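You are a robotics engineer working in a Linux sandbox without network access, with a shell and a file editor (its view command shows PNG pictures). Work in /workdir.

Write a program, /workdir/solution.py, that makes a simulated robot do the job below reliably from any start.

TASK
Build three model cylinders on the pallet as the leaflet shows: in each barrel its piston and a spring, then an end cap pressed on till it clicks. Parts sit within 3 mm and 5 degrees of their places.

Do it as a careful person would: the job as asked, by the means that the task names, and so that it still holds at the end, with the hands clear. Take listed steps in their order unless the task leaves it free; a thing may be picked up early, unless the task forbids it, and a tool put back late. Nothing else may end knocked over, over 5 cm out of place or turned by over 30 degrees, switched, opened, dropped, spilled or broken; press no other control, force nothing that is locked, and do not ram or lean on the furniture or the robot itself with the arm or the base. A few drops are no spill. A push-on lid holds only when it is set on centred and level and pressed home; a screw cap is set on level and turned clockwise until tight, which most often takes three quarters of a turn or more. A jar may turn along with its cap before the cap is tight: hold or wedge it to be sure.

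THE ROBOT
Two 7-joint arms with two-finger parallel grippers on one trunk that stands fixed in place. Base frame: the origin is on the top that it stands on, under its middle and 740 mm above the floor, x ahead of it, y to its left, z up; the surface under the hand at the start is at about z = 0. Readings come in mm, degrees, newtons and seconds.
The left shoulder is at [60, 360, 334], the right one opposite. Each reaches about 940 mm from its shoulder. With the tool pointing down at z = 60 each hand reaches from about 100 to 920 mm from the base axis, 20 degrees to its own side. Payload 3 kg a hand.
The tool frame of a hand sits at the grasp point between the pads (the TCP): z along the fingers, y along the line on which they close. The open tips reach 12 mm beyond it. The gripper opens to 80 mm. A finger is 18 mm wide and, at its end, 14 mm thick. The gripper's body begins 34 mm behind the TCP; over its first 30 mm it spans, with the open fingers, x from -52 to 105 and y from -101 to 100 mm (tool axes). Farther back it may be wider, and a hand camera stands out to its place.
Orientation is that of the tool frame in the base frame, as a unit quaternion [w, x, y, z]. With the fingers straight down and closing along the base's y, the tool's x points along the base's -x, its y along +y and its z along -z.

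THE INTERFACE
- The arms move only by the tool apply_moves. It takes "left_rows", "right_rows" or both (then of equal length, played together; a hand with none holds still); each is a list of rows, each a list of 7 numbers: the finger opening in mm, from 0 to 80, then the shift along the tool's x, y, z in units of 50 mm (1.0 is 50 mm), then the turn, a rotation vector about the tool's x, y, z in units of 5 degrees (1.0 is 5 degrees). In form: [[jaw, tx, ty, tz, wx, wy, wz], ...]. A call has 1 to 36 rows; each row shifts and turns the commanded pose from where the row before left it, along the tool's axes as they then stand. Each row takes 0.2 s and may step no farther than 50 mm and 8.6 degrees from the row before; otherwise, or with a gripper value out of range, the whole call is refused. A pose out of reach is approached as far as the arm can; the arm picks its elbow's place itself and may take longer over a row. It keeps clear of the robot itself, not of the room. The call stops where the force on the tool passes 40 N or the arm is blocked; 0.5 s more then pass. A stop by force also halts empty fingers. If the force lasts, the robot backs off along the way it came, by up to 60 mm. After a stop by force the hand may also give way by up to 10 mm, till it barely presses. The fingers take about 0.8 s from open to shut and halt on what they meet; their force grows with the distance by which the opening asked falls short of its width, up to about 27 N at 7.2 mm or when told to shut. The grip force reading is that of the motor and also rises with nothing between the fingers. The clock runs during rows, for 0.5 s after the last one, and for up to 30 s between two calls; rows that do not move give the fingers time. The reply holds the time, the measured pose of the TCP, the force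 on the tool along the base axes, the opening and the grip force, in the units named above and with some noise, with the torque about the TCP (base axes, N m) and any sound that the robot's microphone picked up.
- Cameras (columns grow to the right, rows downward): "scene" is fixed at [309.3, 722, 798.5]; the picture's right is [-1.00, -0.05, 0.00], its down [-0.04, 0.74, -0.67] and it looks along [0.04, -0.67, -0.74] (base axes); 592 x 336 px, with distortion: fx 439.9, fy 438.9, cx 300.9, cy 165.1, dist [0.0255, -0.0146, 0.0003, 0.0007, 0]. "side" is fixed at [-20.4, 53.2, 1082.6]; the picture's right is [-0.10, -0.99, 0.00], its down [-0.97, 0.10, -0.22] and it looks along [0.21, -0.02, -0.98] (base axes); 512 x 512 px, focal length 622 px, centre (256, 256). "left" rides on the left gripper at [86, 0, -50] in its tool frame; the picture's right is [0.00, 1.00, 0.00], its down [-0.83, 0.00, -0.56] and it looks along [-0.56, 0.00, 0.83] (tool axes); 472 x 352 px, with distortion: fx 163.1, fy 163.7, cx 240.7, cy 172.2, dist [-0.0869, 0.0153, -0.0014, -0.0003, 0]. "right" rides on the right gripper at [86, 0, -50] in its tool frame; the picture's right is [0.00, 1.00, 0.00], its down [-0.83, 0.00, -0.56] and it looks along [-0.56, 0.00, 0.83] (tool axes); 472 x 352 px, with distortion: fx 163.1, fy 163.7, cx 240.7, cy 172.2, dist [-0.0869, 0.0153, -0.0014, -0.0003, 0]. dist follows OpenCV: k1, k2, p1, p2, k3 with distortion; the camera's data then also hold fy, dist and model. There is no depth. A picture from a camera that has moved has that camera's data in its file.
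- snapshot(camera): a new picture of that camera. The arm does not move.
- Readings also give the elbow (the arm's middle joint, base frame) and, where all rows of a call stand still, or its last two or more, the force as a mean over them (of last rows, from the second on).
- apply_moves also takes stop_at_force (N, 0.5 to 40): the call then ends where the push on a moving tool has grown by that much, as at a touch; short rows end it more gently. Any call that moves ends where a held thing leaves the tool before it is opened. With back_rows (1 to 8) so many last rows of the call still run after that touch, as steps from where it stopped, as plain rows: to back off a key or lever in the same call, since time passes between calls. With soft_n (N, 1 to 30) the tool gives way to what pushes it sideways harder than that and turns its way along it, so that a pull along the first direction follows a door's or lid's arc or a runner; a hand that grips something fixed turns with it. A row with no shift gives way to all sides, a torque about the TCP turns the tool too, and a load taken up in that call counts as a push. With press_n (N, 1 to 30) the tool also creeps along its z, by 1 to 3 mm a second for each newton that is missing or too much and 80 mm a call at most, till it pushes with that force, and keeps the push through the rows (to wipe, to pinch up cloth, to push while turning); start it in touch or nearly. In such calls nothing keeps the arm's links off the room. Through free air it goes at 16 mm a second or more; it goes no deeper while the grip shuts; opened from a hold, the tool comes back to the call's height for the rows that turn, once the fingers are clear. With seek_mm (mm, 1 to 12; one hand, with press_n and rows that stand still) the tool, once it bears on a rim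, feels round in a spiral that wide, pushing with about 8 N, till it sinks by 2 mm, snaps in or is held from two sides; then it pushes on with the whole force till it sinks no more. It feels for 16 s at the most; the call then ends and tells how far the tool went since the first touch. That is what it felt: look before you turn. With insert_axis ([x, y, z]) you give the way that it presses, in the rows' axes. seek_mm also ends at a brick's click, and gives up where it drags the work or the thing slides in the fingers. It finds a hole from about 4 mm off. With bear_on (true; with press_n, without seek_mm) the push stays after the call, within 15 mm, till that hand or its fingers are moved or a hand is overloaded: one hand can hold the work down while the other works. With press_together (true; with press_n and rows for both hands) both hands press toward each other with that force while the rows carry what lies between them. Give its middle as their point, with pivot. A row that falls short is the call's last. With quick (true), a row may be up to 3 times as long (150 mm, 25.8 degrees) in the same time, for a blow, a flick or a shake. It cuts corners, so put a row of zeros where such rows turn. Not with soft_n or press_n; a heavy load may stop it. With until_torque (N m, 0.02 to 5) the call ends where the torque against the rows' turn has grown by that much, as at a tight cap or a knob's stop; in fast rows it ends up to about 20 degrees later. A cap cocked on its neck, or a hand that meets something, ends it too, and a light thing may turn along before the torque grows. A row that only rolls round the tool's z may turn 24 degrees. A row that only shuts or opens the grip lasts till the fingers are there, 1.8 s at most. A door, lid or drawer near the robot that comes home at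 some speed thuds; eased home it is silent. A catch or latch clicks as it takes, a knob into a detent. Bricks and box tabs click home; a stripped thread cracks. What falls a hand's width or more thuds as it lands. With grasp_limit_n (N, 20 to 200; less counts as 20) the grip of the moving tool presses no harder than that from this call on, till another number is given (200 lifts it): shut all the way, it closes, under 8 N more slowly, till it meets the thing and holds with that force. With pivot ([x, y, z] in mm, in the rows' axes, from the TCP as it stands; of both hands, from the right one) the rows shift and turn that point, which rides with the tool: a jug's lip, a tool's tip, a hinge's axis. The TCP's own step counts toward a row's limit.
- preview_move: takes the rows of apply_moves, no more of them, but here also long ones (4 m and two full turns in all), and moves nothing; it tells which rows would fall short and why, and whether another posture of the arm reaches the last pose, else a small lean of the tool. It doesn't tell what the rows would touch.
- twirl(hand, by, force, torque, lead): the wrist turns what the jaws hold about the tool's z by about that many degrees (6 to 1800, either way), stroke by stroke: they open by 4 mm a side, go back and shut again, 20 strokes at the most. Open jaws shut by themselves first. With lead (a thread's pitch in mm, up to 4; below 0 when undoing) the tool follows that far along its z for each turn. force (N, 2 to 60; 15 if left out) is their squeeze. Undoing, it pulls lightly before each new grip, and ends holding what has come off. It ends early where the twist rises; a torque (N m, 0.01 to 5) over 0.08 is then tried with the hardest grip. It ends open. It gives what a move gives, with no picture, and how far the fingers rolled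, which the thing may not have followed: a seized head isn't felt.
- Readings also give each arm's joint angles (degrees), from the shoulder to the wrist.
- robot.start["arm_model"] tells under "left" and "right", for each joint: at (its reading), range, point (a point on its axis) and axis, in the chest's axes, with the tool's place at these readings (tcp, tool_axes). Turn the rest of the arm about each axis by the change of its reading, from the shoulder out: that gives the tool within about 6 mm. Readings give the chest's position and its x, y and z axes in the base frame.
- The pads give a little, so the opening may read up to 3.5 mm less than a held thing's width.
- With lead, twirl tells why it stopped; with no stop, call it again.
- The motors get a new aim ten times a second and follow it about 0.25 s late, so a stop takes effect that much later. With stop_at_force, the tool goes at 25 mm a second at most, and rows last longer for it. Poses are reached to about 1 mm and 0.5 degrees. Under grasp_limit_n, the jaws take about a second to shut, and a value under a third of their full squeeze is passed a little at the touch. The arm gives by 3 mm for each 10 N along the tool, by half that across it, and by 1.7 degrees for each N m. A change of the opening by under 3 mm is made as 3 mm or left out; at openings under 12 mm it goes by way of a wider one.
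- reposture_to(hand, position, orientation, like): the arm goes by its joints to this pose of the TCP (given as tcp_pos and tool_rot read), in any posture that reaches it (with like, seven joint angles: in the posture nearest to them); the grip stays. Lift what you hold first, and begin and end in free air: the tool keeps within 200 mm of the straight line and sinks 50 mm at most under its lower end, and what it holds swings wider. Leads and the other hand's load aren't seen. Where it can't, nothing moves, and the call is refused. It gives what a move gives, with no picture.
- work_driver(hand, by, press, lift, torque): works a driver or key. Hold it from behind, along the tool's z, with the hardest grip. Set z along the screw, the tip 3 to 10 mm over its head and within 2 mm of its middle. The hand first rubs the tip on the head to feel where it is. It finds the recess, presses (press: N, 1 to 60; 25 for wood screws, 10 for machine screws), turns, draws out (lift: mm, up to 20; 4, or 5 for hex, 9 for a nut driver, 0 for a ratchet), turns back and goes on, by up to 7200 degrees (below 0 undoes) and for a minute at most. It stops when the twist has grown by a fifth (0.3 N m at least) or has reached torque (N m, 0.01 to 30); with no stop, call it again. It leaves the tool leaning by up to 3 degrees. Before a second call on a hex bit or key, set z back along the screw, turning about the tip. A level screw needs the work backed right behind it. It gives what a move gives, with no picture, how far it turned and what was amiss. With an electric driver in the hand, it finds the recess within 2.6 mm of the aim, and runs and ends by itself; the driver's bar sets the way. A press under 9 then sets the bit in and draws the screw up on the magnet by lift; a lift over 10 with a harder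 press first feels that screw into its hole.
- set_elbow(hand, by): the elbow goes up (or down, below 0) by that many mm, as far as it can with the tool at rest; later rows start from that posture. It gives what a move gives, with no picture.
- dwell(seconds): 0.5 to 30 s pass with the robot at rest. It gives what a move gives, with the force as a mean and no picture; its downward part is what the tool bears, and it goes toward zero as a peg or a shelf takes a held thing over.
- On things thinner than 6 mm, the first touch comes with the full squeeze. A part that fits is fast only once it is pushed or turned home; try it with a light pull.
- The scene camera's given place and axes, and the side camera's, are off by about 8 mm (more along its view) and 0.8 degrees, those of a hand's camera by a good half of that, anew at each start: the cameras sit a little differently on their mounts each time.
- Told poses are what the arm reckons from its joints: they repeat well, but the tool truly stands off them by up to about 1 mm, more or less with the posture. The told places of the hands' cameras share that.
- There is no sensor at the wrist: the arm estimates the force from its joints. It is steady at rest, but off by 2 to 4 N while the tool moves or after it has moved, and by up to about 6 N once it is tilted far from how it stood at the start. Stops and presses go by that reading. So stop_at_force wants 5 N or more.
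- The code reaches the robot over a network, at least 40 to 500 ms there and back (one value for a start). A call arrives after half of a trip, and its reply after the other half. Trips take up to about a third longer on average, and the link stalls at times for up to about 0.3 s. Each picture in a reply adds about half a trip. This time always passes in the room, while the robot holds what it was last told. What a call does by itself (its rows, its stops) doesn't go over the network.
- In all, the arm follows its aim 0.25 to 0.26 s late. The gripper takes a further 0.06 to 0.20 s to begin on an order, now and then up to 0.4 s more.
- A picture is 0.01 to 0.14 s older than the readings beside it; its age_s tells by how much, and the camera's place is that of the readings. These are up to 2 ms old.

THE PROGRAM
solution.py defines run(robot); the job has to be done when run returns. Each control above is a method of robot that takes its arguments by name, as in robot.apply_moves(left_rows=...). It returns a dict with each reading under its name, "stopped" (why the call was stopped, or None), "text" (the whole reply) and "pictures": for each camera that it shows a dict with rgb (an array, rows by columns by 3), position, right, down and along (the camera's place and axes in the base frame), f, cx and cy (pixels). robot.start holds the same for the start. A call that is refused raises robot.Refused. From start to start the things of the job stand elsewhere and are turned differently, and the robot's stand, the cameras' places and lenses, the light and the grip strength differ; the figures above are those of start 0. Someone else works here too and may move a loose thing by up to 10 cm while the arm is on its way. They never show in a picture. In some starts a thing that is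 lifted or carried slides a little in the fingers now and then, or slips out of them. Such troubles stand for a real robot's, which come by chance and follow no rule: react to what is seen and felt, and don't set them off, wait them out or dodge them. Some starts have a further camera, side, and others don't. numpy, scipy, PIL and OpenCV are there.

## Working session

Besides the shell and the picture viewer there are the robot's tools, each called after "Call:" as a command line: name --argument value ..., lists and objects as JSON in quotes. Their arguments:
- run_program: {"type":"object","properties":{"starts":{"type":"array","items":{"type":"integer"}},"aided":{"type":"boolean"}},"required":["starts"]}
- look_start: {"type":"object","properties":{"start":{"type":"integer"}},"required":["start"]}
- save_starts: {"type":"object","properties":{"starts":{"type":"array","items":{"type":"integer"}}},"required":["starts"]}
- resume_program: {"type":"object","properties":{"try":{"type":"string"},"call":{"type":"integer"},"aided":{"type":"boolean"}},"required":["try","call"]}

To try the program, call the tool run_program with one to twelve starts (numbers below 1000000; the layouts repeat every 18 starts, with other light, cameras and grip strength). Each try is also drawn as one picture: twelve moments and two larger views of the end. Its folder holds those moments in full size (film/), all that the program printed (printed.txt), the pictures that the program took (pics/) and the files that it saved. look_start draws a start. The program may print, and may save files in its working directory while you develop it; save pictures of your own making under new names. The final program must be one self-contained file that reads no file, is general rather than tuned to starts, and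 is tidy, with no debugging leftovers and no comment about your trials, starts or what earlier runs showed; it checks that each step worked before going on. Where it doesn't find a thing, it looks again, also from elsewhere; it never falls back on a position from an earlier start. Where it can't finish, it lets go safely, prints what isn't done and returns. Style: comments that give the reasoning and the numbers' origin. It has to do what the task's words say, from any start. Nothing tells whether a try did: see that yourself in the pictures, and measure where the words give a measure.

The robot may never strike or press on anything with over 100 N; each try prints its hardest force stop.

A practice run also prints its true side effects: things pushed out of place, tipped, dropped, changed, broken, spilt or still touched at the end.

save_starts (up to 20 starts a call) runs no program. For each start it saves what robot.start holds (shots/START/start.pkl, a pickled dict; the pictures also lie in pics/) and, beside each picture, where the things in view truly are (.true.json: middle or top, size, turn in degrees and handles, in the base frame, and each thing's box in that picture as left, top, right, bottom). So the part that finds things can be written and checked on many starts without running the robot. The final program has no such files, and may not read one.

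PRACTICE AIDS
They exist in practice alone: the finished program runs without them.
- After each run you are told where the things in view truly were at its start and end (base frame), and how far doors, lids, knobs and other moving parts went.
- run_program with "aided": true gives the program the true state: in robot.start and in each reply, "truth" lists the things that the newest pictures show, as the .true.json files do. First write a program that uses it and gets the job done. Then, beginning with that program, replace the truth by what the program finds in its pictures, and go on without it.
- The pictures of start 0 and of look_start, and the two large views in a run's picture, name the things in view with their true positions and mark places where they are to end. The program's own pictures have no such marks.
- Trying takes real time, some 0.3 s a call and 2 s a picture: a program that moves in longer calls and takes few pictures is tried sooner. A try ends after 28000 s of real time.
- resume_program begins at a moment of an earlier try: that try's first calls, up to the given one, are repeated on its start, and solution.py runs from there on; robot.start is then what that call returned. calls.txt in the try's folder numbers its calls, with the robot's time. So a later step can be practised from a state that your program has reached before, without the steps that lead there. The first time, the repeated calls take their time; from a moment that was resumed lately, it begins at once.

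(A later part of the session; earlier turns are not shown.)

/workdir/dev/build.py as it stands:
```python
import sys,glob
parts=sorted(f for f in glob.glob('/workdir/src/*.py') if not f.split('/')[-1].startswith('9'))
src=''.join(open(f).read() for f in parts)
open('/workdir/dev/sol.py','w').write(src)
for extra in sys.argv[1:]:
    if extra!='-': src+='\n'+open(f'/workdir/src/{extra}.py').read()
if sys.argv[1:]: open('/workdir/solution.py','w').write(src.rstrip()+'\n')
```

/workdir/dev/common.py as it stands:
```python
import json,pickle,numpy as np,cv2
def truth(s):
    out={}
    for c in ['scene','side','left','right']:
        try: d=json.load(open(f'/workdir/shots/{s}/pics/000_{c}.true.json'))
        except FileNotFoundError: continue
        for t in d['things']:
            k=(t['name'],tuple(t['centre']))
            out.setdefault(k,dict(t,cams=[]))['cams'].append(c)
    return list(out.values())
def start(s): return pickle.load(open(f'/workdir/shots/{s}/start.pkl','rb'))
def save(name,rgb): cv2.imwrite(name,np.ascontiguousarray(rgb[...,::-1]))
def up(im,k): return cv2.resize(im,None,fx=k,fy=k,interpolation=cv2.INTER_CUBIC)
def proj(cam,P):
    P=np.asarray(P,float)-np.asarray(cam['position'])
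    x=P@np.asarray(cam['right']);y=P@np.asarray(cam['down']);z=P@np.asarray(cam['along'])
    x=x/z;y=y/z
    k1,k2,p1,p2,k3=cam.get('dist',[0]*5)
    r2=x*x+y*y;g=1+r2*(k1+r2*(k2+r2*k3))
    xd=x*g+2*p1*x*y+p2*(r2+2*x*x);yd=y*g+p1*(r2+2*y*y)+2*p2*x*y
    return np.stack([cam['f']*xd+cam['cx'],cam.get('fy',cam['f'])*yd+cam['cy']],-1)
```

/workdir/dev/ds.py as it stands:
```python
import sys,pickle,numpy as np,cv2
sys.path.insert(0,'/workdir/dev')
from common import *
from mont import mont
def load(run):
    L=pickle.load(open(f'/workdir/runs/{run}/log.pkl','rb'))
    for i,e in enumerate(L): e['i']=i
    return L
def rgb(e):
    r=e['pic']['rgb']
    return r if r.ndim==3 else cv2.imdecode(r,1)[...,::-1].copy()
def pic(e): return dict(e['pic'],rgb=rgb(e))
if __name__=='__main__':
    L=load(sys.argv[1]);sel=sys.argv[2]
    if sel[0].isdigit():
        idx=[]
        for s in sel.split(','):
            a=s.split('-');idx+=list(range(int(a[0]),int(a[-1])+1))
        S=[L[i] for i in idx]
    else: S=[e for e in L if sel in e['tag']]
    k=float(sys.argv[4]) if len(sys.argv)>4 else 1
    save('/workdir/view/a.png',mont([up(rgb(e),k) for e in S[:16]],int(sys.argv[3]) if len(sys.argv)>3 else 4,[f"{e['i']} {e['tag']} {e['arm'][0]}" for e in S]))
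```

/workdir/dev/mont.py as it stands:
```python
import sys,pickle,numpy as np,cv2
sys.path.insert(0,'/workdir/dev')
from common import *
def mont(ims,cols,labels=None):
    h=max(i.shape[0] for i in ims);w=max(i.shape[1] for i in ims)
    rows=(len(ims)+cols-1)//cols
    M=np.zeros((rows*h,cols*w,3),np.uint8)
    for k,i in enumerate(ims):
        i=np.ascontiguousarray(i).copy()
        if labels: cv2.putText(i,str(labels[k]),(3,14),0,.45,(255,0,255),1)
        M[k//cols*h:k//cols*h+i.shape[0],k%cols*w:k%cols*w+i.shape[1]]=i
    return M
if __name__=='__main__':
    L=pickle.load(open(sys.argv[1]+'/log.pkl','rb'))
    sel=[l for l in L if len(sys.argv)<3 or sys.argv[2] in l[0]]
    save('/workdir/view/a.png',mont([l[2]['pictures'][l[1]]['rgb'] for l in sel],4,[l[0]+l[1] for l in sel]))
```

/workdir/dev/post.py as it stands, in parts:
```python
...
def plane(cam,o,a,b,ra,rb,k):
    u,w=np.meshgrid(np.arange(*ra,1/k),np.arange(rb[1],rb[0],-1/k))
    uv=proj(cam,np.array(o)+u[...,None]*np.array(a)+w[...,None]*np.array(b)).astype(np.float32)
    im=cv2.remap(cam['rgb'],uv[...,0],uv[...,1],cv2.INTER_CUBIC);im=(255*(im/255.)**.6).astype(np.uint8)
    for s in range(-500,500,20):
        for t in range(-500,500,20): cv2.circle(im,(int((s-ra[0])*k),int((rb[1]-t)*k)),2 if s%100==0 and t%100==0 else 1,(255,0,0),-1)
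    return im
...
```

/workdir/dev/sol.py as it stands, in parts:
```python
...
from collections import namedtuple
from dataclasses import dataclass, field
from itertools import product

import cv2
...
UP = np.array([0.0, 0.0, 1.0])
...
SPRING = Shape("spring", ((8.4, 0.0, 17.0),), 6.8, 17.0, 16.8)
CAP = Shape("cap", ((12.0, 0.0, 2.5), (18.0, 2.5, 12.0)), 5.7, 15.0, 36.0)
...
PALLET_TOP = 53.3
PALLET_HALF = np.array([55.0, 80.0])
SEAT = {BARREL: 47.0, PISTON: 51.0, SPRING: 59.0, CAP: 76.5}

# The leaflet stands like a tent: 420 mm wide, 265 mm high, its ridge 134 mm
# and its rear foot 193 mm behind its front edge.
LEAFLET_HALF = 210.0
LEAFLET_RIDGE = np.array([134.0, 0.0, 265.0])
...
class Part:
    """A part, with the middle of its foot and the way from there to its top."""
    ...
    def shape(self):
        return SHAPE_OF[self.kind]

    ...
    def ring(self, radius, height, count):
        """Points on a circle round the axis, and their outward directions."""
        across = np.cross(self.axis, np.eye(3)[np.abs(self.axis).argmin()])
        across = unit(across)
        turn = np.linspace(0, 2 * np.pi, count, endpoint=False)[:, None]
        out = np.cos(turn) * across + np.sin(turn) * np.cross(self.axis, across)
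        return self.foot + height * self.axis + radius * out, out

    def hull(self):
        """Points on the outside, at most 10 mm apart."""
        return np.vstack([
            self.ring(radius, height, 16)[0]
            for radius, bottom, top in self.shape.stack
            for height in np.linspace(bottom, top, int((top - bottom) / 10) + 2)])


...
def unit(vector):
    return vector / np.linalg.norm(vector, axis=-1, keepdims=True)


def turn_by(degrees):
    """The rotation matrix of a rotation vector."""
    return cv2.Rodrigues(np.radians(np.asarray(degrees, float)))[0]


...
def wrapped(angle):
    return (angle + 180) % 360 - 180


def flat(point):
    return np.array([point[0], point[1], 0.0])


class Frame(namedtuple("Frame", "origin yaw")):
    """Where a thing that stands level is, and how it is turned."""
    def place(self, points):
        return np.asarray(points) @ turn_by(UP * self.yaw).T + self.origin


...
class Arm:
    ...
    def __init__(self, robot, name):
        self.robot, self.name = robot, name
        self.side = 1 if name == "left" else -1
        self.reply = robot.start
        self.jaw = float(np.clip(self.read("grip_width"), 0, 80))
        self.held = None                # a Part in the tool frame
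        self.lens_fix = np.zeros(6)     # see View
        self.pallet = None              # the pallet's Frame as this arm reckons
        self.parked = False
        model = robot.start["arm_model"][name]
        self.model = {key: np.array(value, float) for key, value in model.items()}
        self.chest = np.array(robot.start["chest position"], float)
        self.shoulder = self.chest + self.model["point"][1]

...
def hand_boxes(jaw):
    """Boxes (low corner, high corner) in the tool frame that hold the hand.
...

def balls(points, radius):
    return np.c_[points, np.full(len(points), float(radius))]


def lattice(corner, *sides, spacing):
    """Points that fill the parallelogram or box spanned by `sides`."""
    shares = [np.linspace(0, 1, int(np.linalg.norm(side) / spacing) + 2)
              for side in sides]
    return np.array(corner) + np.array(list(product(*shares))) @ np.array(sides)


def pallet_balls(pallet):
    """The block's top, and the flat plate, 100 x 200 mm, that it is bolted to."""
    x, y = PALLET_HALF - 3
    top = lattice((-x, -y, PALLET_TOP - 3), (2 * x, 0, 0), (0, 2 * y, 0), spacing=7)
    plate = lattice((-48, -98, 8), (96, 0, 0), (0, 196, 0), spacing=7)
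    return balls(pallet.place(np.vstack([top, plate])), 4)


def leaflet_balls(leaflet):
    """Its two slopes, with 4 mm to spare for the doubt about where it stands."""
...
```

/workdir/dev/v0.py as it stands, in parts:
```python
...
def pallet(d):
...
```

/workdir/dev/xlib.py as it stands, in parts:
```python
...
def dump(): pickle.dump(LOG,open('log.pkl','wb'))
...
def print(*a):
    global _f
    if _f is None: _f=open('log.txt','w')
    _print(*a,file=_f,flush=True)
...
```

View /workdir/view/a.png

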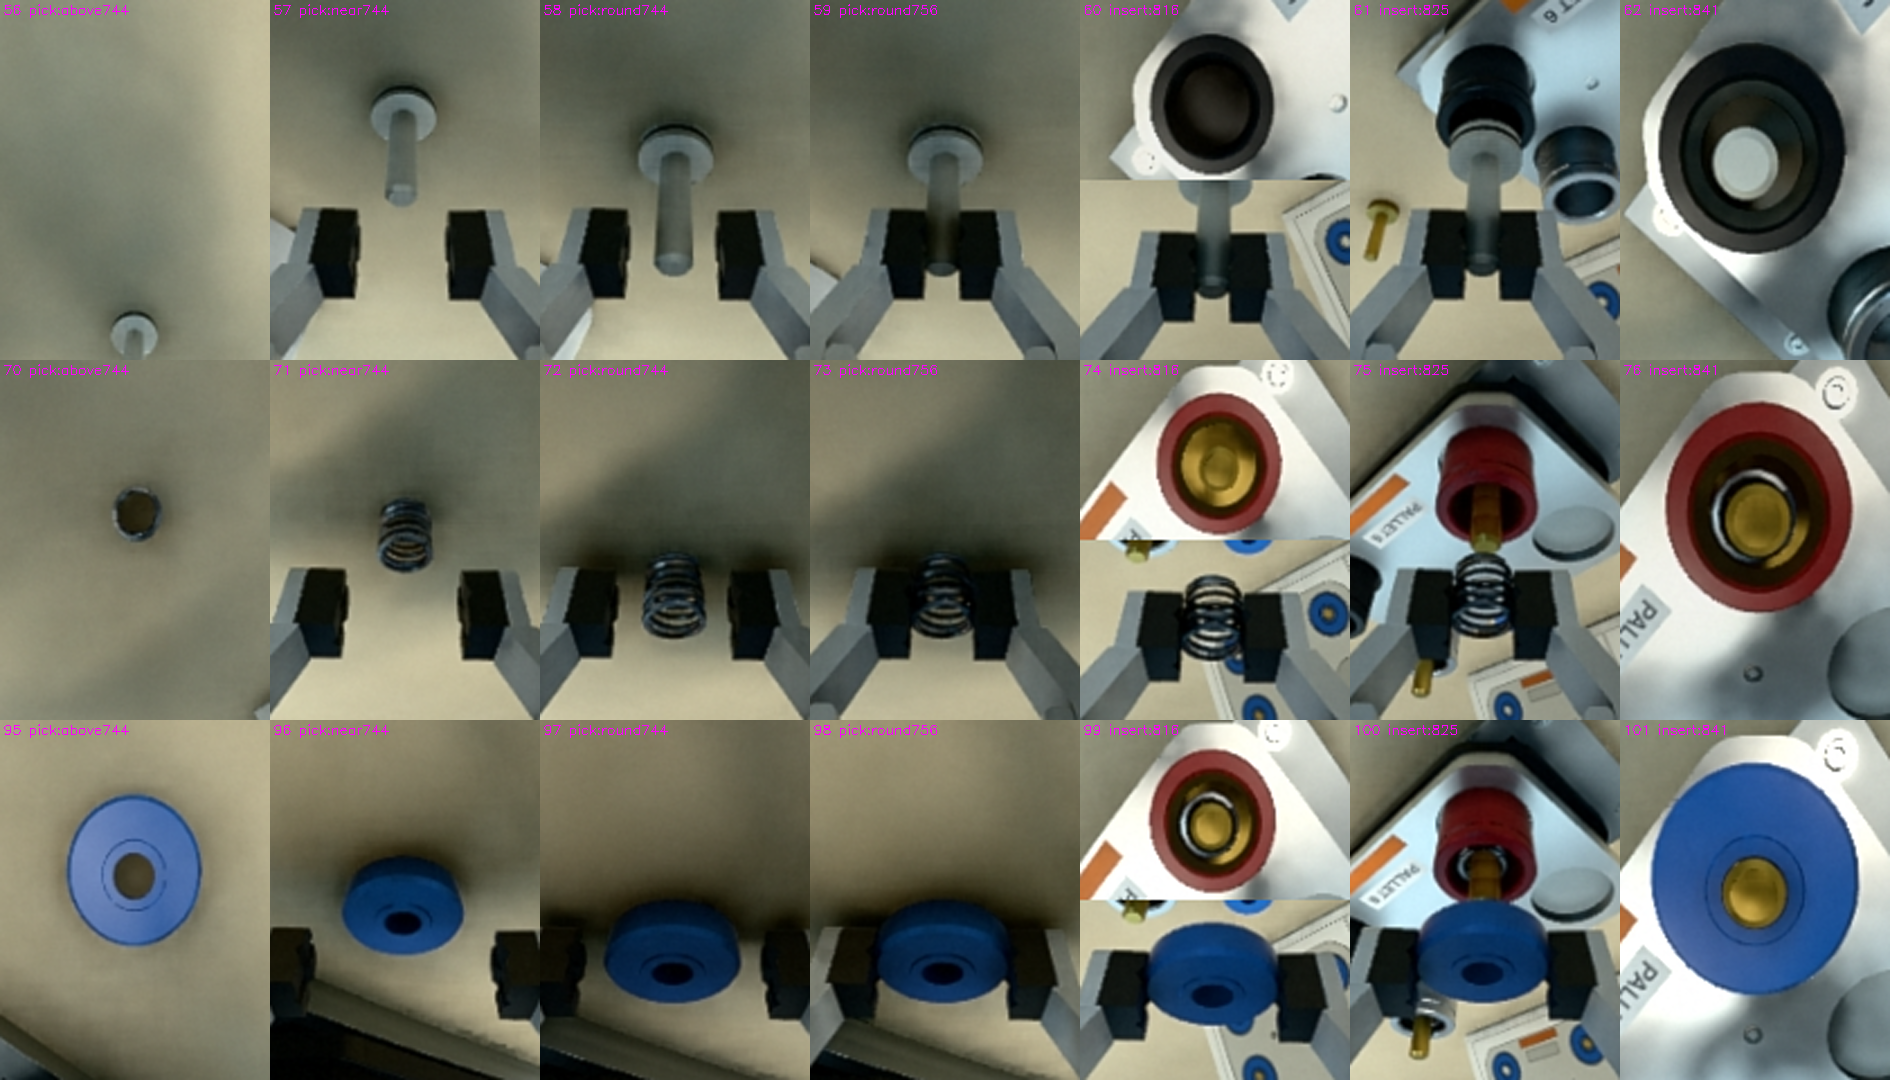

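```bash
cd /workdir && cat > src/10_hand.py <<'EOF'
EOF
rm src/10_hand.py
cat > src/20_vision.py <<'EOF'


# --------------------------------------------------------------------------
# Pictures
# --------------------------------------------------------------------------
#
# Things are found by their edges, since glare and the hand's own shadow
# change colours a lot. An outline is an array (n, 2, 3) of short strokes,
# each from a point on an edge to another a little way along it.

def blurred(image, sigma):
    return cv2.GaussianBlur(image, (0, 0), sigma)


def sample(image, pixels):
    """The image's values at an array (..., 2) of places between its pixels."""
    places = pixels.reshape(-1, 2).astype(np.float32)
    count = len(places)
    # OpenCV wants a map of under 32767 rows and columns.
    places = np.resize(places, (count // 256 + 1, 256, 2))
    values = cv2.remap(image, places, None, cv2.INTER_LINEAR)
    values = values.reshape(-1, *image.shape[2:])[:count]
    return values.reshape(*pixels.shape[:-1], *image.shape[2:])


class View:
    """A picture from a hand's camera.

    The camera sits a few mm and up to a degree off its told place. The arm's
    `lens_fix` holds that error: a shift and a turn in the camera's axes.
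    """

    def __init__(self, picture, arm):
        self.arm, self.tool_pos, self.tool_rot = arm, arm.pos, arm.rot
        self.told_pos = np.array(picture["position"], float)
        self.told_rot = np.array([picture[axis] for axis in ("right", "down", "along")]).T
        self.focal = np.array([picture["f"], picture.get("fy", picture["f"])])
        self.centre = np.array([picture["cx"], picture["cy"]])
        self.dist = np.array(picture.get("dist", np.zeros(5)), float)
        self.rgb = picture["rgb"].astype(np.float32)
        self.usable = np.zeros(self.rgb.shape[:2], np.uint8)
        self.usable[3:-3, 3:-3] = 1
        for low, high in hand_boxes(arm.read("grip_width"))[SEEN_BOXES]:
            box = lattice(low, *np.diag(high - low), spacing=10)
            self.mask(box @ self.tool_rot.T + self.tool_pos)

    def camera(self, fix=None):
        fix = self.arm.lens_fix if fix is None else fix
        return self.told_pos + self.told_rot @ fix[:3], self.told_rot @ turn_by(fix[3:])

    @property
    def eye(self):
        return self.camera()[0]

    def project(self, points, fix=None):
        """The pixels of points (..., 3); those behind the camera land outside."""
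        eye, rot = self.camera(fix)
        x, y, depth = np.moveaxis((points - eye) @ rot, -1, 0)
        # Beyond the picture's corners the lens formula folds back on itself.
        depth = np.maximum(depth, np.hypot(x, y) / 2.6 + 1e-6)
        x, y = x / depth, y / depth
        k1, k2, p1, p2, k3 = self.dist
        r2 = x * x + y * y
        gain = 1 + r2 * (k1 + r2 * (k2 + r2 * k3)) + 2 * (p1 * y + p2 * x)
        return np.stack([x * gain + p2 * r2, y * gain + p1 * r2], -1) * self.focal + self.centre

    def on_plane(self, pixels, height):
        """Where the rays of pixels (n, 2) meet a level plane."""
        eye, rot = self.camera()
        ideal = (pixels - self.centre) / self.focal
        ideal = cv2.undistortPoints(ideal[:, None], np.eye(3), self.dist)[:, 0]
        rays = np.c_[ideal, np.ones(len(ideal))] @ rot.T
        return eye + rays * (height - eye[2]) / np.minimum(rays[:, 2:], -1e-3)

    def mask(self, points):
        """Leave out the part of the picture that a convex thing hides."""
        corners = cv2.convexHull(self.project(points).round().astype(np.int32))
        cv2.fillConvexPoly(self.usable, corners, 0)

    def shows(self, pixels):
        return sample(self.usable, pixels) > 0

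    @cached_property
    def grain(self):
        """Per pixel, how clear an edge is there and twice its direction, as a vector.

        Dividing by the contrast nearby makes faint and strong edges count
        alike, and keeps sharp what the lens has blurred.
        """
        tone = blurred(np.log(self.rgb + 30), 0.6)
        dx, dy = (cv2.Sobel(tone, -1, *order, scale=1 / 8) for order in ((1, 0), (0, 1)))
        xx, yy, xy = ((a * b).sum(2) for a, b in ((dx, dx), (dy, dy), (dx, dy)))
        noise = 12 * np.median(xx + yy) + 0.02 ** 2
        return np.dstack([xx - yy, 2 * xy]) / (blurred(xx + yy, 2) + noise)[..., None]

    def agreement(self, strokes, shifts, blur):
        """For each shift of the outline: its summed edge score, and the strokes in sight."""
        along = unit(np.diff(self.project(strokes), axis=1)[:, 0] + 1e-9)
        wanted = -np.c_[along[:, 0] ** 2 - along[:, 1] ** 2, 2 * along[:, 0] * along[:, 1]]
        pixels = self.project(strokes[:, 0] + shifts[:, None])
        if blur not in self.soft:
            self.soft[blur] = blurred(self.grain, blur)
        shown = self.shows(pixels)
        return ((sample(self.soft[blur], pixels) * wanted).sum(2) * shown).sum(1), shown.sum(1)

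    @cached_property
    def soft(self):
        return {}

    @cached_property
    def smooth(self):
        return blurred(self.rgb, 0.6)

    def edges(self, strokes, reach):
        """For strokes in pixels: the normal, the way along it to an edge, and a weight."""
        start, along = strokes[:, 0], unit(strokes[:, 1] - strokes[:, 0] + 1e-9)
        normal = along[:, ::-1] * [1, -1]
        steps = np.arange(-reach - 1, reach + 1.01, 0.5)
        across = start[:, None] + steps[:, None] * normal[:, None]
        profile = sum(sample(self.smooth, across + aside * along[:, None])
                      for aside in (-1, 0, 1)) / 3
        slope = np.linalg.norm(profile[:, 2:] - profile[:, :-2], axis=2)
        before, here, after, steps = slope[:, :-2], slope[:, 1:-1], slope[:, 2:], steps[2:-2]
        # A near edge wins over one that is twice as strong but far.
        merit = ((here >= before) & (here > after)) * np.sqrt(here) * np.exp(-(steps / reach) ** 2)
        best = np.arange(len(start)), merit.argmax(1)
        bend = np.minimum(before - 2 * here + after, -1e-6)
        way = (steps + 0.25 * (before - after) / bend)[best]
        # Sensor noise gives slopes of up to about 3 grey levels a pixel.
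        weight = np.clip((here[best] - 3) / 10, 0, 1) * (merit[best] > 0)
        weight *= self.shows(start) & self.shows(start + way[:, None] * normal)
        return normal, np.where(weight > 0, way, 0), weight


def best_shift(views, outline_for, shifts, blur):
    """(score, shift) for the shift that lays an outline best on the pictures' edges."""
    total, count = np.sum([view.agreement(outline_for(view), shifts, blur) for view in views], 0)
    # A few strokes alone, at a picture's border, can agree by chance.
    scores = total / (count + 15)
    return scores.max(), shifts[scores.argmax()]


def refine(views, pixels_for, spread, reaches):
    """The parameters that put outlines on edges, and the share of strokes that fit.

    `pixels_for(view, parameters)` gives the strokes in pixels. The parameters
    start at zero, and `spread` tells how far each is expected to be off.
    """
    spread = np.asarray(spread, float)
    scaled = np.zeros(len(spread))
    for reach in reaches:
        rates, ways, weights, shown = [], [], [], 0
        for view in views:
            strokes = pixels_for(view, scaled * spread)
            normal, way, weight = view.edges(strokes, reach)
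            nudged = [pixels_for(view, (scaled + nudge) * spread)[:, 0] - strokes[:, 0]
                      for nudge in 0.01 * np.eye(len(spread))]
            rates.append((nudged * normal).sum(2).T / 0.01)
            ways.append(way)
            weights.append(weight)
            shown += view.shows(strokes[:, 0]).sum()
        rates, ways, weights = (np.concatenate(each) for each in (rates, ways, weights))
        step = np.zeros(len(spread))
        for _ in range(5):
            # Neighbouring strokes err together, so each counts as good to 1 px only.
            trust = weights / (1 + ((ways - rates @ step) / (reach / 4)) ** 2)
            step = np.linalg.solve((rates.T * trust) @ rates + np.eye(len(spread)),
                                   rates.T @ (trust * ways) - scaled)
        scaled += step
    fitting = (np.abs(ways - rates @ step) < 0.8) & (weights > 0.2)
    return scaled * spread, fitting.sum() / max(shown, 1)


def line_strokes(start, end, spacing):
    start, end = np.array(start, float), np.array(end, float)
    points = lattice(start, end - start, spacing=spacing)
    return np.stack([points, points + 0.5 * unit(end - start)], 1)


def ring_strokes(part, radius, height, count):
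    points, out = part.ring(radius, height, count)
    return np.stack([points, points + 0.5 * np.cross(part.axis, out)], 1)


def square(half, step):
    """Level shifts of up to `half` in x and y."""
    steps = np.arange(-half, half + step / 2, step)
    return np.array(list(product(steps, steps, [0.0])))


# --------------------------------------------------------------------------
# Finding the pallet and the leaflet
# --------------------------------------------------------------------------

def pallet_outline():
    """The edges of the pallet's top in its own frame: sides, strip and pockets."""
    x, y = PALLET_HALF
    lines = [((side * x, -62), (side * x, 62)) for side in (-1, 1)]
    lines += [((-38, side * y), (38, side * y)) for side in (-1, 1)]
    lines += [((edge, -21), (edge, 21)) for edge in STRIP_X]
    strokes = [line_strokes((*a, PALLET_TOP), (*b, PALLET_TOP), 4) for a, b in lines]
    for x, y in product((-29, 29), (-53, 53)):
        pocket = Part("cap", np.array([x, y, PALLET_TOP]))
        strokes.append(ring_strokes(pocket, POCKET_RADIUS, 0, 32))
    return np.vstack(strokes)


def strips(view):
    """A pallet Frame for each way to read an orange bar in the picture as its strip."""
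    red, green, blue = np.moveaxis(view.smooth + 1, 2, 0)
    table = np.median((view.smooth + 1)[view.usable > 0], axis=0)
    orange = ((green / red < 0.78 * table[1] / table[0]) & (green / red > 0.3)
              & (blue / green < 0.9 * table[2] / table[1]) & (red > 50) & (view.usable > 0))
    count, labels = cv2.connectedComponents(orange.astype(np.uint8))
    for label in range(1, count):
        pixels = np.argwhere(labels == label)[:, ::-1]
        if len(pixels) > 25:
            points = view.on_plane(pixels, PALLET_TOP)[:, :2].astype(np.float32)
            middle, sides, angle = cv2.minAreaRect(points)
            if 38 < max(sides) < 60 and min(sides) < 16:
                for yaw in angle + 90 * (sides[0] > sides[1]) + np.array([0, 180]):
                    origin = flat(middle) - turn_by(UP * yaw) @ [np.mean(STRIP_X), 0, 0]
                    yield Frame(origin, wrapped(yaw))


def align(views, outline, frame, half, step, turns, blur):
    """(score, Frame) for the best place of an outline near the given one."""
    tried = []
    for yaw in frame.yaw + np.array(turns):
        strokes = Frame(frame.origin, yaw).place(outline)
        score, shift = best_shift(views, lambda _: strokes, square(half, step), blur)
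        tried.append((score, Frame(frame.origin + shift, yaw)))
    return max(tried, key=lambda entry: entry[0])


def find_pallet(views):
    """The pallet's Frame to a few mm, or None. The leaflet shows strips too,
    but no pallet's edges stand round them."""
    outline = pallet_outline()[::2]
    tried = [align([view], outline, frame, 6, 2, range(-6, 7, 3), 1.0)
             for view in views for frame in strips(view)]
    tried.sort(key=lambda entry: -entry[0])
    good = [frame for score, frame in tried if score > 0.5 * tried[0][0]]
    if not good or tried[0][0] < 0.3:
        return None
    alike = [frame for frame in good if np.linalg.norm(frame.origin - good[0].origin) < 30]
    return Frame(np.mean([frame.origin for frame in alike], 0), good[0].yaw)


def fit_camera(views, pallet):
    """(lens_fix, pallet Frame, share of edges that fit) from views of the pallet.

    The pallet stays put while the hand turns and tilts round it, so what
    moves from picture to picture is the camera's error.
    """
    outline = pallet_outline()

    def moved(by):
        return Frame(pallet.origin + [*by[6:8], 0], pallet.yaw + by[8])

    # Each picture is first matched alone, since at the start they disagree
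    # by more than the distance between neighbouring edges.
    matches = [align([view], outline[::2], pallet, 21, 3, (-3, 0, 3), 2.0)[1] for view in views]
    start = least_squares(
        lambda by: np.concatenate([by[:6] / [5, 5, 5, 0.5, 0.5, 0.5] * 3] + [
            (view.project(moved(by).place(outline[::8, 0]), by[:6])
             - view.project(match.place(outline[::8, 0]))).ravel()
            for view, match in zip(views, matches)]),
        np.zeros(9), loss="soft_l1", f_scale=2).x

    def pixels_for(view, by):
        return view.project(moved(start + by).place(outline), (start + by)[:6])

    by, share = refine(views, pixels_for, [8, 8, 8, 1, 1, 1, 10, 10, 3], (7, 5, 3.5, 2.5, 2, 2))
    return (start + by)[:6], moved(start + by), share
EOF
python3 - <<'EOF'
import re
p='/workdir/src/00_head.py';s=open(p).read()
s=s.replace("from dataclasses import dataclass, field\n","from dataclasses import dataclass, field\nfrom functools import cached_property\n")
s=s.replace("PALLET_HALF = np.array([55.0, 80.0])\n","PALLET_HALF = np.array([55.0, 80.0])\nPOCKET_RADIUS = 19.3\nSTRIP_X = (-53.0, -45.0)\n")
open(p,'w').write(s)
p='/workdir/src/40_room.py';s=open(p).read()
s=s.replace("def balls(points","SEEN_BOXES = [0, 1, 7, 8, 9, 10]    # those that the hand's camera sees\n\n\ndef balls(points")
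open(p,'w').write(s)
EOF
cat >> dev/ds.py <<'EOF'
class FakeArm:
    def __init__(s,name): s.name=name;s.lens_fix=np.zeros(6);s.side=1 if name=='left' else -1
    def read(s,w): return s.width
def views(L,S,arms=None,sel=lambda e:True):
    arms=arms or {n:FakeArm(n) for n in('left','right')};out=[]
    for e in L:
        if not sel(e): continue
        a=arms[e['arm']];a.pos=e['pos'];a.rot=e['rot'];a.width=e['width']
        v=S.View(pic(e),a);v.e=e;v.truth=e['truth'];out.append(v)
    return out,arms
RUNS=[f'012_start{i}' for i in(1,2,3,4,5,6,7,8,9,10,11,13)]
np.set_printoptions(suppress=True,precision=2,linewidth=200)
def thing(L,name): return [t for e in L for t in e['truth'] if name in t['name']][0]
def draw(v,strokes,k=3,box=None,col=(255,0,255),im=None):
    if im is None: im=up(np.clip(v.rgb,0,255).astype(np.uint8),k)
    for p in v.project(strokes[:,0]):
        c=tuple(((p+.5)*k-.5).round().astype(int).tolist());cv2.circle(im,c,1 if k>2 else 0,col if v.shows(p[None])[0] else (0,255,255),-1)
    return im
EOF
cat > dev/t_pal.py <<'EOF'
from ds import *
import sol as S,time
out={}
for r in (sys.argv[1:] or RUNS):
    L=load(r);t0=time.time()
    V,arms=views(L[:26],S);sw=[v for v in V if 'sweep' in v.e['tag']]
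    T=thing(L,'pallet');c=np.array([*T['centre'][:2],0]);t1=time.time()
    p=S.find_pallet(sw);t2=time.time()
    print(r,'pal',p and (p.origin-c,round(p.yaw,1)),round(t1-t0,1),round(t2-t1,1))
    out[r]={}
    for n,a in arms.items():
        C=[v for v in V if 'calib' in v.e['tag'] and v.arm is a];t=time.time()
        fix,f,share=S.fit_camera(C,p);out[r][n]=(fix,tuple(f))
        print('   ',n,len(C),fix,f.origin-c,round(f.yaw,2),round(share,2),round(time.time()-t,1))
pickle.dump(out,open('/workdir/dev/fix.pkl','wb'))
EOF
python3 dev/build.py; cd dev && python3 t_pal.py
```

```text
012_start1 pal (array([-2.97, -0.47,  0.  ]), np.float64(-1.3)) 0.3 0.4
    left 7 [ 4.27  4.39  0.4   0.38  0.64 -0.58] [-0.43 -0.25  0.  ] -0.24 0.98 0.6
    right 7 [-3.07 -1.87 -0.36 -0.14  0.04 -0.36] [ 0.31 -0.47  0.  ] 0.06 0.98 0.7
012_start2 pal (array([-1.56, -4.5 ,  0.  ]), np.float64(-0.3)) 0.4 0.5
    left 7 [ 2.03  3.1  -2.13  0.07 -0.04 -0.24] [0.18 0.21 0.  ] 0.11 0.96 0.7
    right 7 [ 3.54  2.29 -5.12 -0.46 -0.13  0.46] [-0.02 -0.68  0.  ] 0.01 0.96 0.6
012_start3 pal (array([0.21, 3.85, 0.  ]), np.float64(-0.1)) 0.3 0.5
    left 7 [-2.    2.82 -1.95  0.32 -0.17 -0.06] [ 0.14 -0.39  0.  ] -0.05 0.92 0.6
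    right 7 [-0.83 -5.35 -1.   -0.43 -0.42  0.67] [-0.29  0.4   0.  ] -0.15 0.94 0.6
012_start4 pal (array([1.83, 0.35, 0.  ]), np.float64(-1.5)) 0.3 0.5
    left 7 [ 1.31 -3.06 -1.06 -0.64 -0.22 -0.65] [0.19 0.49 0.  ] -0.03 0.95 0.6
    right 7 [ 2.28 -4.38  4.42 -0.23  0.48 -0.21] [ 0.29 -0.04  0.  ] 0.21 0.95 0.6
012_start5 pal (array([5.58, 4.17, 0.  ]), np.float64(-0.2)) 0.3 0.5
    left 7 [-3.8  -1.75 -9.    0.25 -0.1  -0.14] [ 0.04 -0.63  0.  ] -0.05 0.97 0.6
    right 7 [-5.09 -0.52 -5.06  0.29  0.16  0.07] [-0.07  0.66  0.  ] -0.05 0.96 0.6
012_start6 pal (array([-1.54,  1.63,  0.  ]), np.float64(-0.4)) 0.3 0.5
    left 7 [ 1.98  1.4  -4.17 -0.65  0.09  0.1 ] [-0.02 -0.05  0.  ] -0.12 0.94 0.6
    right 7 [ 0.18 -3.15  4.3  -0.52  0.38 -0.02] [0.46 0.41 0.  ] 0.01 0.96 0.6
012_start7 pal (array([3.82, 2.89, 0.  ]), np.float64(0.0)) 0.3 0.6
    left 7 [ -2.46  -1.82 -10.75   0.07   0.3   -0.17] [ 0.19 -0.53  0.  ] 0.11 0.94 0.6
    right 7 [-1.88 -0.49  6.94 -0.11  0.05  0.  ] [-0.34  0.24  0.  ] 0.21 0.97 0.6
012_start8 pal (array([ 1.12, -0.76,  0.  ]), np.float64(-0.3)) 0.3 0.5
    left 7 [ 4.41  1.53  1.4   0.29 -0.32  0.13] [-0.16 -0.3   0.  ] 0.19 0.95 0.6
    right 7 [-2.1  -1.35 -1.02 -0.    0.3   0.19] [0.27 0.61 0.  ] -0.21 0.97 0.6
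012_start9 pal (array([ 3.23, -1.64,  0.  ]), np.float64(-0.1)) 0.3 0.4
    left 7 [-1.27 -1.33  4.72  0.17  0.1  -0.44] [ 0.61 -0.18  0.  ] 0.01 0.93 0.6
    right 7 [ 0.7  -5.19 -7.07 -0.44  0.25 -0.2 ] [-0.52  0.06  0.  ] 0.16 0.98 0.6
012_start10 pal (array([-1.57,  1.09,  0.  ]), np.float64(-0.1)) 0.3 0.5
    left 7 [-3.22  3.85 -6.5  -0.07  0.11 -0.  ] [-0.    0.19  0.  ] -0.05 0.9 0.7
    right 7 [0.85 4.01 3.03 0.09 0.39 0.03] [ 1.36 -0.56  0.  ] 0.22 0.95 0.7
012_start11 pal (array([-5.11, -1.84,  0.  ]), np.float64(0.4)) 0.3 0.6
    left 7 [ 2.85  3.01 -6.53 -0.04  0.46 -0.45] [-0.27 -0.22  0.  ] 0.15 0.92 0.7
    right 7 [-0.05  3.4   0.53 -0.97 -0.09  0.17] [ 0.28 -0.39  0.  ] 0.12 0.96 0.6
012_start13 pal (array([ 1.63, -0.83,  0.  ]), np.float64(0.2)) 0.3 0.4
    left 7 [-1.92 -3.72  2.84 -0.29 -0.49  0.11] [ 0.04 -0.05  0.  ] -0.08 0.95 0.6
    right 7 [ 1.    0.47  0.45 -0.03  0.57  0.2 ] [-0.21 -0.05  0.  ] 0.15 0.9 0.6
```

```bash
cd /workdir && cat >> src/20_vision.py <<'EOF'


def find_leaflet(views):
    """The leaflet's Frame: first the line of its front edge, then its place along it."""
    front = line_strokes((0, -LEAFLET_HALF, 0), (0, LEAFLET_HALF, 0), 14)
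    slopes = [line_strokes((0, y, 0), LEAFLET_RIDGE * 0.6 + (0, y, 0), 10)
              for y in (-LEAFLET_HALF, LEAFLET_HALF)]
    outline = np.vstack([front, *slopes])
    across = line_strokes((0, -450, 0), (0, 450, 0), 14)
    # The table's own rear edge lies farther off than 660 mm.
    forward = np.arange(300, 660, 3)[:, None] * [1.0, 0, 0]
    lines = [(*best_shift(views, lambda _: across @ turn_by(UP * yaw).T, forward, 1.5), yaw)
             for yaw in np.arange(-45, 45.1, 1.5)]
    _, origin, yaw = max(lines, key=lambda entry: entry[0])
    sideways = np.arange(-450, 450, 3)[:, None] * turn_by(UP * yaw)[:, 1]
    _, shift = best_shift(views, lambda _: Frame(origin, yaw).place(outline), sideways, 1.5)
    score, frame = align(views, outline, Frame(origin + shift, yaw), 8, 2, (-2, -1, 0, 1, 2), 1.0)
    return frame if score > -0.2 else None
EOF
cat > dev/t_leaf.py <<'EOF'
from ds import *
import sol as S,time
FIX=pickle.load(open('/workdir/dev/fix.pkl','rb'))
al=S.align
def align(*a):
    r=al(*a);print(round(r[0],2),end=' ');return r
S.align=align
for r in (sys.argv[1:] or RUNS):
    L=load(r);V,arms=views(L[:12],S)
    T=thing(L,'leaflet');f=S.Frame(S.flat(T['centre']),T['yaw']+90.);f=S.Frame(f.place([-96.5,0,0]),f.yaw)
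    print(r,f.origin,f.yaw,end=' | ')
    for k in(0,1):
        t=time.time();p=S.find_leaflet(V);print(p.origin-f.origin,p.yaw-f.yaw,round(time.time()-t,1),end=' | ')
        for n,a in arms.items(): a.lens_fix=FIX[r][n][0]
    print()
EOF
python3 dev/build.py; cd dev && python3 t_leaf.py
```

```text
012_start1 [463.56  48.37   0.  ] -2.0 | 0.69 [-2.54 -7.38  0.  ] -1.5 1.7 | 0.99 [ 2.95 -0.43  0.  ] 0.0 1.4 | 
012_start2 [507.61 105.06   0.  ] -12.0 | 0.87 [-0.78 -2.36  0.  ] 0.0 1.6 | 0.92 [3.85 0.58 0.  ] 0.0 1.4 | 
012_start3 [501.87  84.59   0.  ] 5.0 | 0.99 [1.31 2.14 0.  ] -0.5 1.8 | 1.03 [ 3.54 -0.85  0.  ] -0.5 1.6 | 
012_start4 [476.56  54.37   0.  ] -2.0 | 0.77 [ 5.27 -2.44  0.  ] 0.0 1.9 | 1.01 [3.42 0.55 0.  ] 0.0 1.5 | 
012_start5 [453.5  11.    0. ] 0.0 | 0.79 [4.97 4.99 0.  ] -0.5 1.5 | 0.93 [2.5 1.  0. ] -1.0 1.3 | 
012_start6 [446.44  20.57   0.  ] 8.0 | 0.73 [ 1.75 -0.79  0.  ] 0.0 1.7 | 0.97 [2.82 0.25 0.  ] -0.5 1.4 | 
012_start7 [512.79 -53.98   0.  ] 15.0 | 0.79 [ 5.96 -3.08  0.  ] 0.0 1.7 | 1.03 [2.19 1.82 0.  ] 0.0 1.4 | 
012_start8 [499.79   4.98   0.  ] -15.0 | 0.91 [ 4.76 -1.18  0.  ] 0.0 1.7 | 0.93 [ 2.76 -1.18  0.  ] 0.0 1.4 | 
012_start9 [489.44 133.43   0.  ] -8.0 | 0.85 [ 5.68 -0.09  0.  ] -1.0 1.7 | 0.92 [3.15 0.87 0.  ] 0.0 1.4 | 
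012_start10 [483.74  -1.73   0.  ] 4.0 | 0.84 [-2.5  -3.26  0.  ] 0.5 1.5 | 1.0 [2.5  0.74 0.  ] -0.5 1.3 | 
012_start11 [493.03  99.09   0.  ] -6.0 | 0.76 [-3.99 -5.61  0.  ] -1.0 1.6 | 0.94 [ 3.32 -0.63  0.  ] 0.0 1.3 | 
012_start13 [479.56 -85.37   0.  ] 2.0 | 0.71 [5.64 3.4  0.  ] -0.5 1.7 | 0.97 [2.64 1.4  0.  ] -0.5 1.2 | 
```

```bash
cd /workdir && python3 - <<'EOF'
p='/workdir/src/20_vision.py';s=open(p).read()
s=s.replace("""    front = line_strokes((0, -LEAFLET_HALF, 0), (0, LEAFLET_HALF, 0), 14)
    slopes = [line_strokes((0, y, 0), LEAFLET_RIDGE * 0.6 + (0, y, 0), 10)
              for y in (-LEAFLET_HALF, LEAFLET_HALF)]
    outline = np.vstack([front, *slopes])
""","""    front = line_strokes((0, -LEAFLET_HALF, 0), (0, LEAFLET_HALF, 0), 14)
    slopes = [line_strokes((0, y, 0), LEAFLET_RIDGE * 0.6 + (0, y, 0), 10)
              for y in (-LEAFLET_HALF, LEAFLET_HALF)]
    # The printed face begins 3 mm behind the board's foremost corner.
    outline = np.vstack([front, *slopes]) + [3, 0, 0]
""").replace("score > -0.2","score > 0.35")
s+='''

# --------------------------------------------------------------------------
# Finding parts
# --------------------------------------------------------------------------

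def inside(part, points):
    """Which points lie in the part's material, at least 0.3 mm deep."""
    height = (points - part.foot) @ part.axis
    off_axis = np.linalg.norm(np.cross(points - part.foot, part.axis), axis=-1)
    return np.any([(off_axis < radius - 0.3) & (bottom + 0.3 < height) & (height < top - 0.3)
                   for radius, bottom, top in part.shape.stack], axis=0)


def part_outline(part, eye, spacing, hiders=()):
    """The rims and flanks that can be seen from `eye`."""
    shape = part.shape
    rims = [(radius, height) for radius, *ends in shape.stack for height in ends]
    rims += [(shape.bore, part.height)] * (shape.bore > 0)
    rims += [(shape.bore, 0)] * (shape in (SPRING, CAP))
    strokes = [ring_strokes(part, radius, height, int(2 * np.pi * radius / spacing) + 4)
               for radius, height in rims]
    aside = np.cross(part.axis, eye - part.foot)
    distance = np.linalg.norm(aside)
    for (radius, bottom, top), side in product(shape.stack, (-1, 1)):
        if distance > 2 * radius + 20 and top - bottom > 3:
            # A flank is where the line of sight grazes the cylinder.
            near = radius / distance
            flank = part.foot + near * (np.cross(aside, part.axis) * near
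                                        + side * np.sqrt(1 - near ** 2) * aside)
            slant = np.linalg.norm(eye - part.foot) / distance
            strokes.append(line_strokes(flank + part.axis * (bottom + 1),
                                        flank + part.axis * (top - 1), spacing * slant))
    strokes = np.vstack(strokes)
    rays = strokes[:, :1] + unit(eye - strokes[:, :1]) * np.arange(1, 50, 1.5)[:, None]
    hidden = np.any([inside(each, rays) for each in (part, *hiders)], axis=(0, 2))
    return strokes[~hidden]


def tint(view, part):
    """The part's colour, as logarithms of its ratio to what lies round it; or None."""
    shape = part.shape
    core = np.vstack([part.ring((radius + shape.bore) / 2, height, 8)[0]
                      for radius, bottom, top in shape.stack
                      for height in (top - 1, (bottom + top) / 2)])
    ground = Part(part.kind, part.middle - UP * (part.middle[2] - part.hull()[:, 2].min()))
    colours = []
    for points in (core, ground.ring(36, 0, 24)[0]):
        pixels = view.project(points)
        shown = view.shows(pixels)
        if shown.mean() < 0.4:
            return None
        colours.append(np.median(np.log(sample(view.rgb, pixels[shown]) + 10), axis=0))
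    return colours[0] - colours[1]


def busy_spots(views, places, free):
    """The places (a grid) where nearly every picture shows edges, busiest first.

    A thing covers its own place from all sides, and others from some only.
    """
    seen = []
    for view in views:
        pixels = view.project(places)
        busy = sample(blurred(np.linalg.norm(view.grain, axis=2), 2.5), pixels)
        seen.append(np.where(view.shows(pixels), busy, np.inf))
    count = np.isfinite(seen).sum(0)
    fused = np.take_along_axis(np.sort(seen, axis=0), count[None] // 4, 0)[0]
    fused = blurred(np.where((count > 0) & free, fused, 0).astype(np.float32), 1.5)
    busy_spots.map = fused, count
    peaks = (fused == ndimage.maximum_filter(fused, 9)) & (fused > 0.2)
    return places[peaks][np.argsort(-fused[peaks])]
'''
open(p,'w').write(s)
EOF
cat > dev/t_busy.py <<'EOF'
from ds import *
import sol as S,time
FIX=pickle.load(open('/workdir/dev/fix.pkl','rb'))
ims=[]
for r in (sys.argv[1:] or RUNS[:6]):
    L=load(r);V,arms=views(L[:12],S)
    for n,a in arms.items(): a.lens_fix=FIX[r][n][0]
    lf=S.find_leaflet(V);pal=S.Frame(*FIX[r]['left'][1])
    for v in V:
        v.mask(S.leaflet_balls(lf)[::7,:3]);v.mask(S.pallet_balls(pal)[::3,:3])
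    X,Y=np.meshgrid(np.arange(-60,700,3.),np.arange(-640,640,3.),indexing='ij');P=np.dstack([X,Y,0*X+8])
    t=time.time();sp=S.busy_spots(V,P,X>-100);f,c=S.busy_spots.map;print(r,len(sp),time.time()-t)
    im=np.dstack([np.clip(f*255,0,255)]*2+[np.clip(c*25,0,255)]).astype(np.uint8);im=up(im,1.5)
    for t in {tuple(t['centre']) for e in L[:12] for t in e['truth']}: cv2.circle(im,(int((t[1]+640)/2),int((t[0]+60)/2)),12,(255,0,0),1)
    ims.append(im)
save('/workdir/view/a.png',mont(ims,3))
EOF
python3 dev/build.py; cd dev && python3 t_busy.py
```

```text
012_start1 108 0.23470401763916016
012_start2 102 0.20346736907958984
012_start3 98 0.2019212245941162
012_start4 96 0.19654369354248047
012_start5 97 0.19623589515686035
012_start6 126 0.2094743251800537
```

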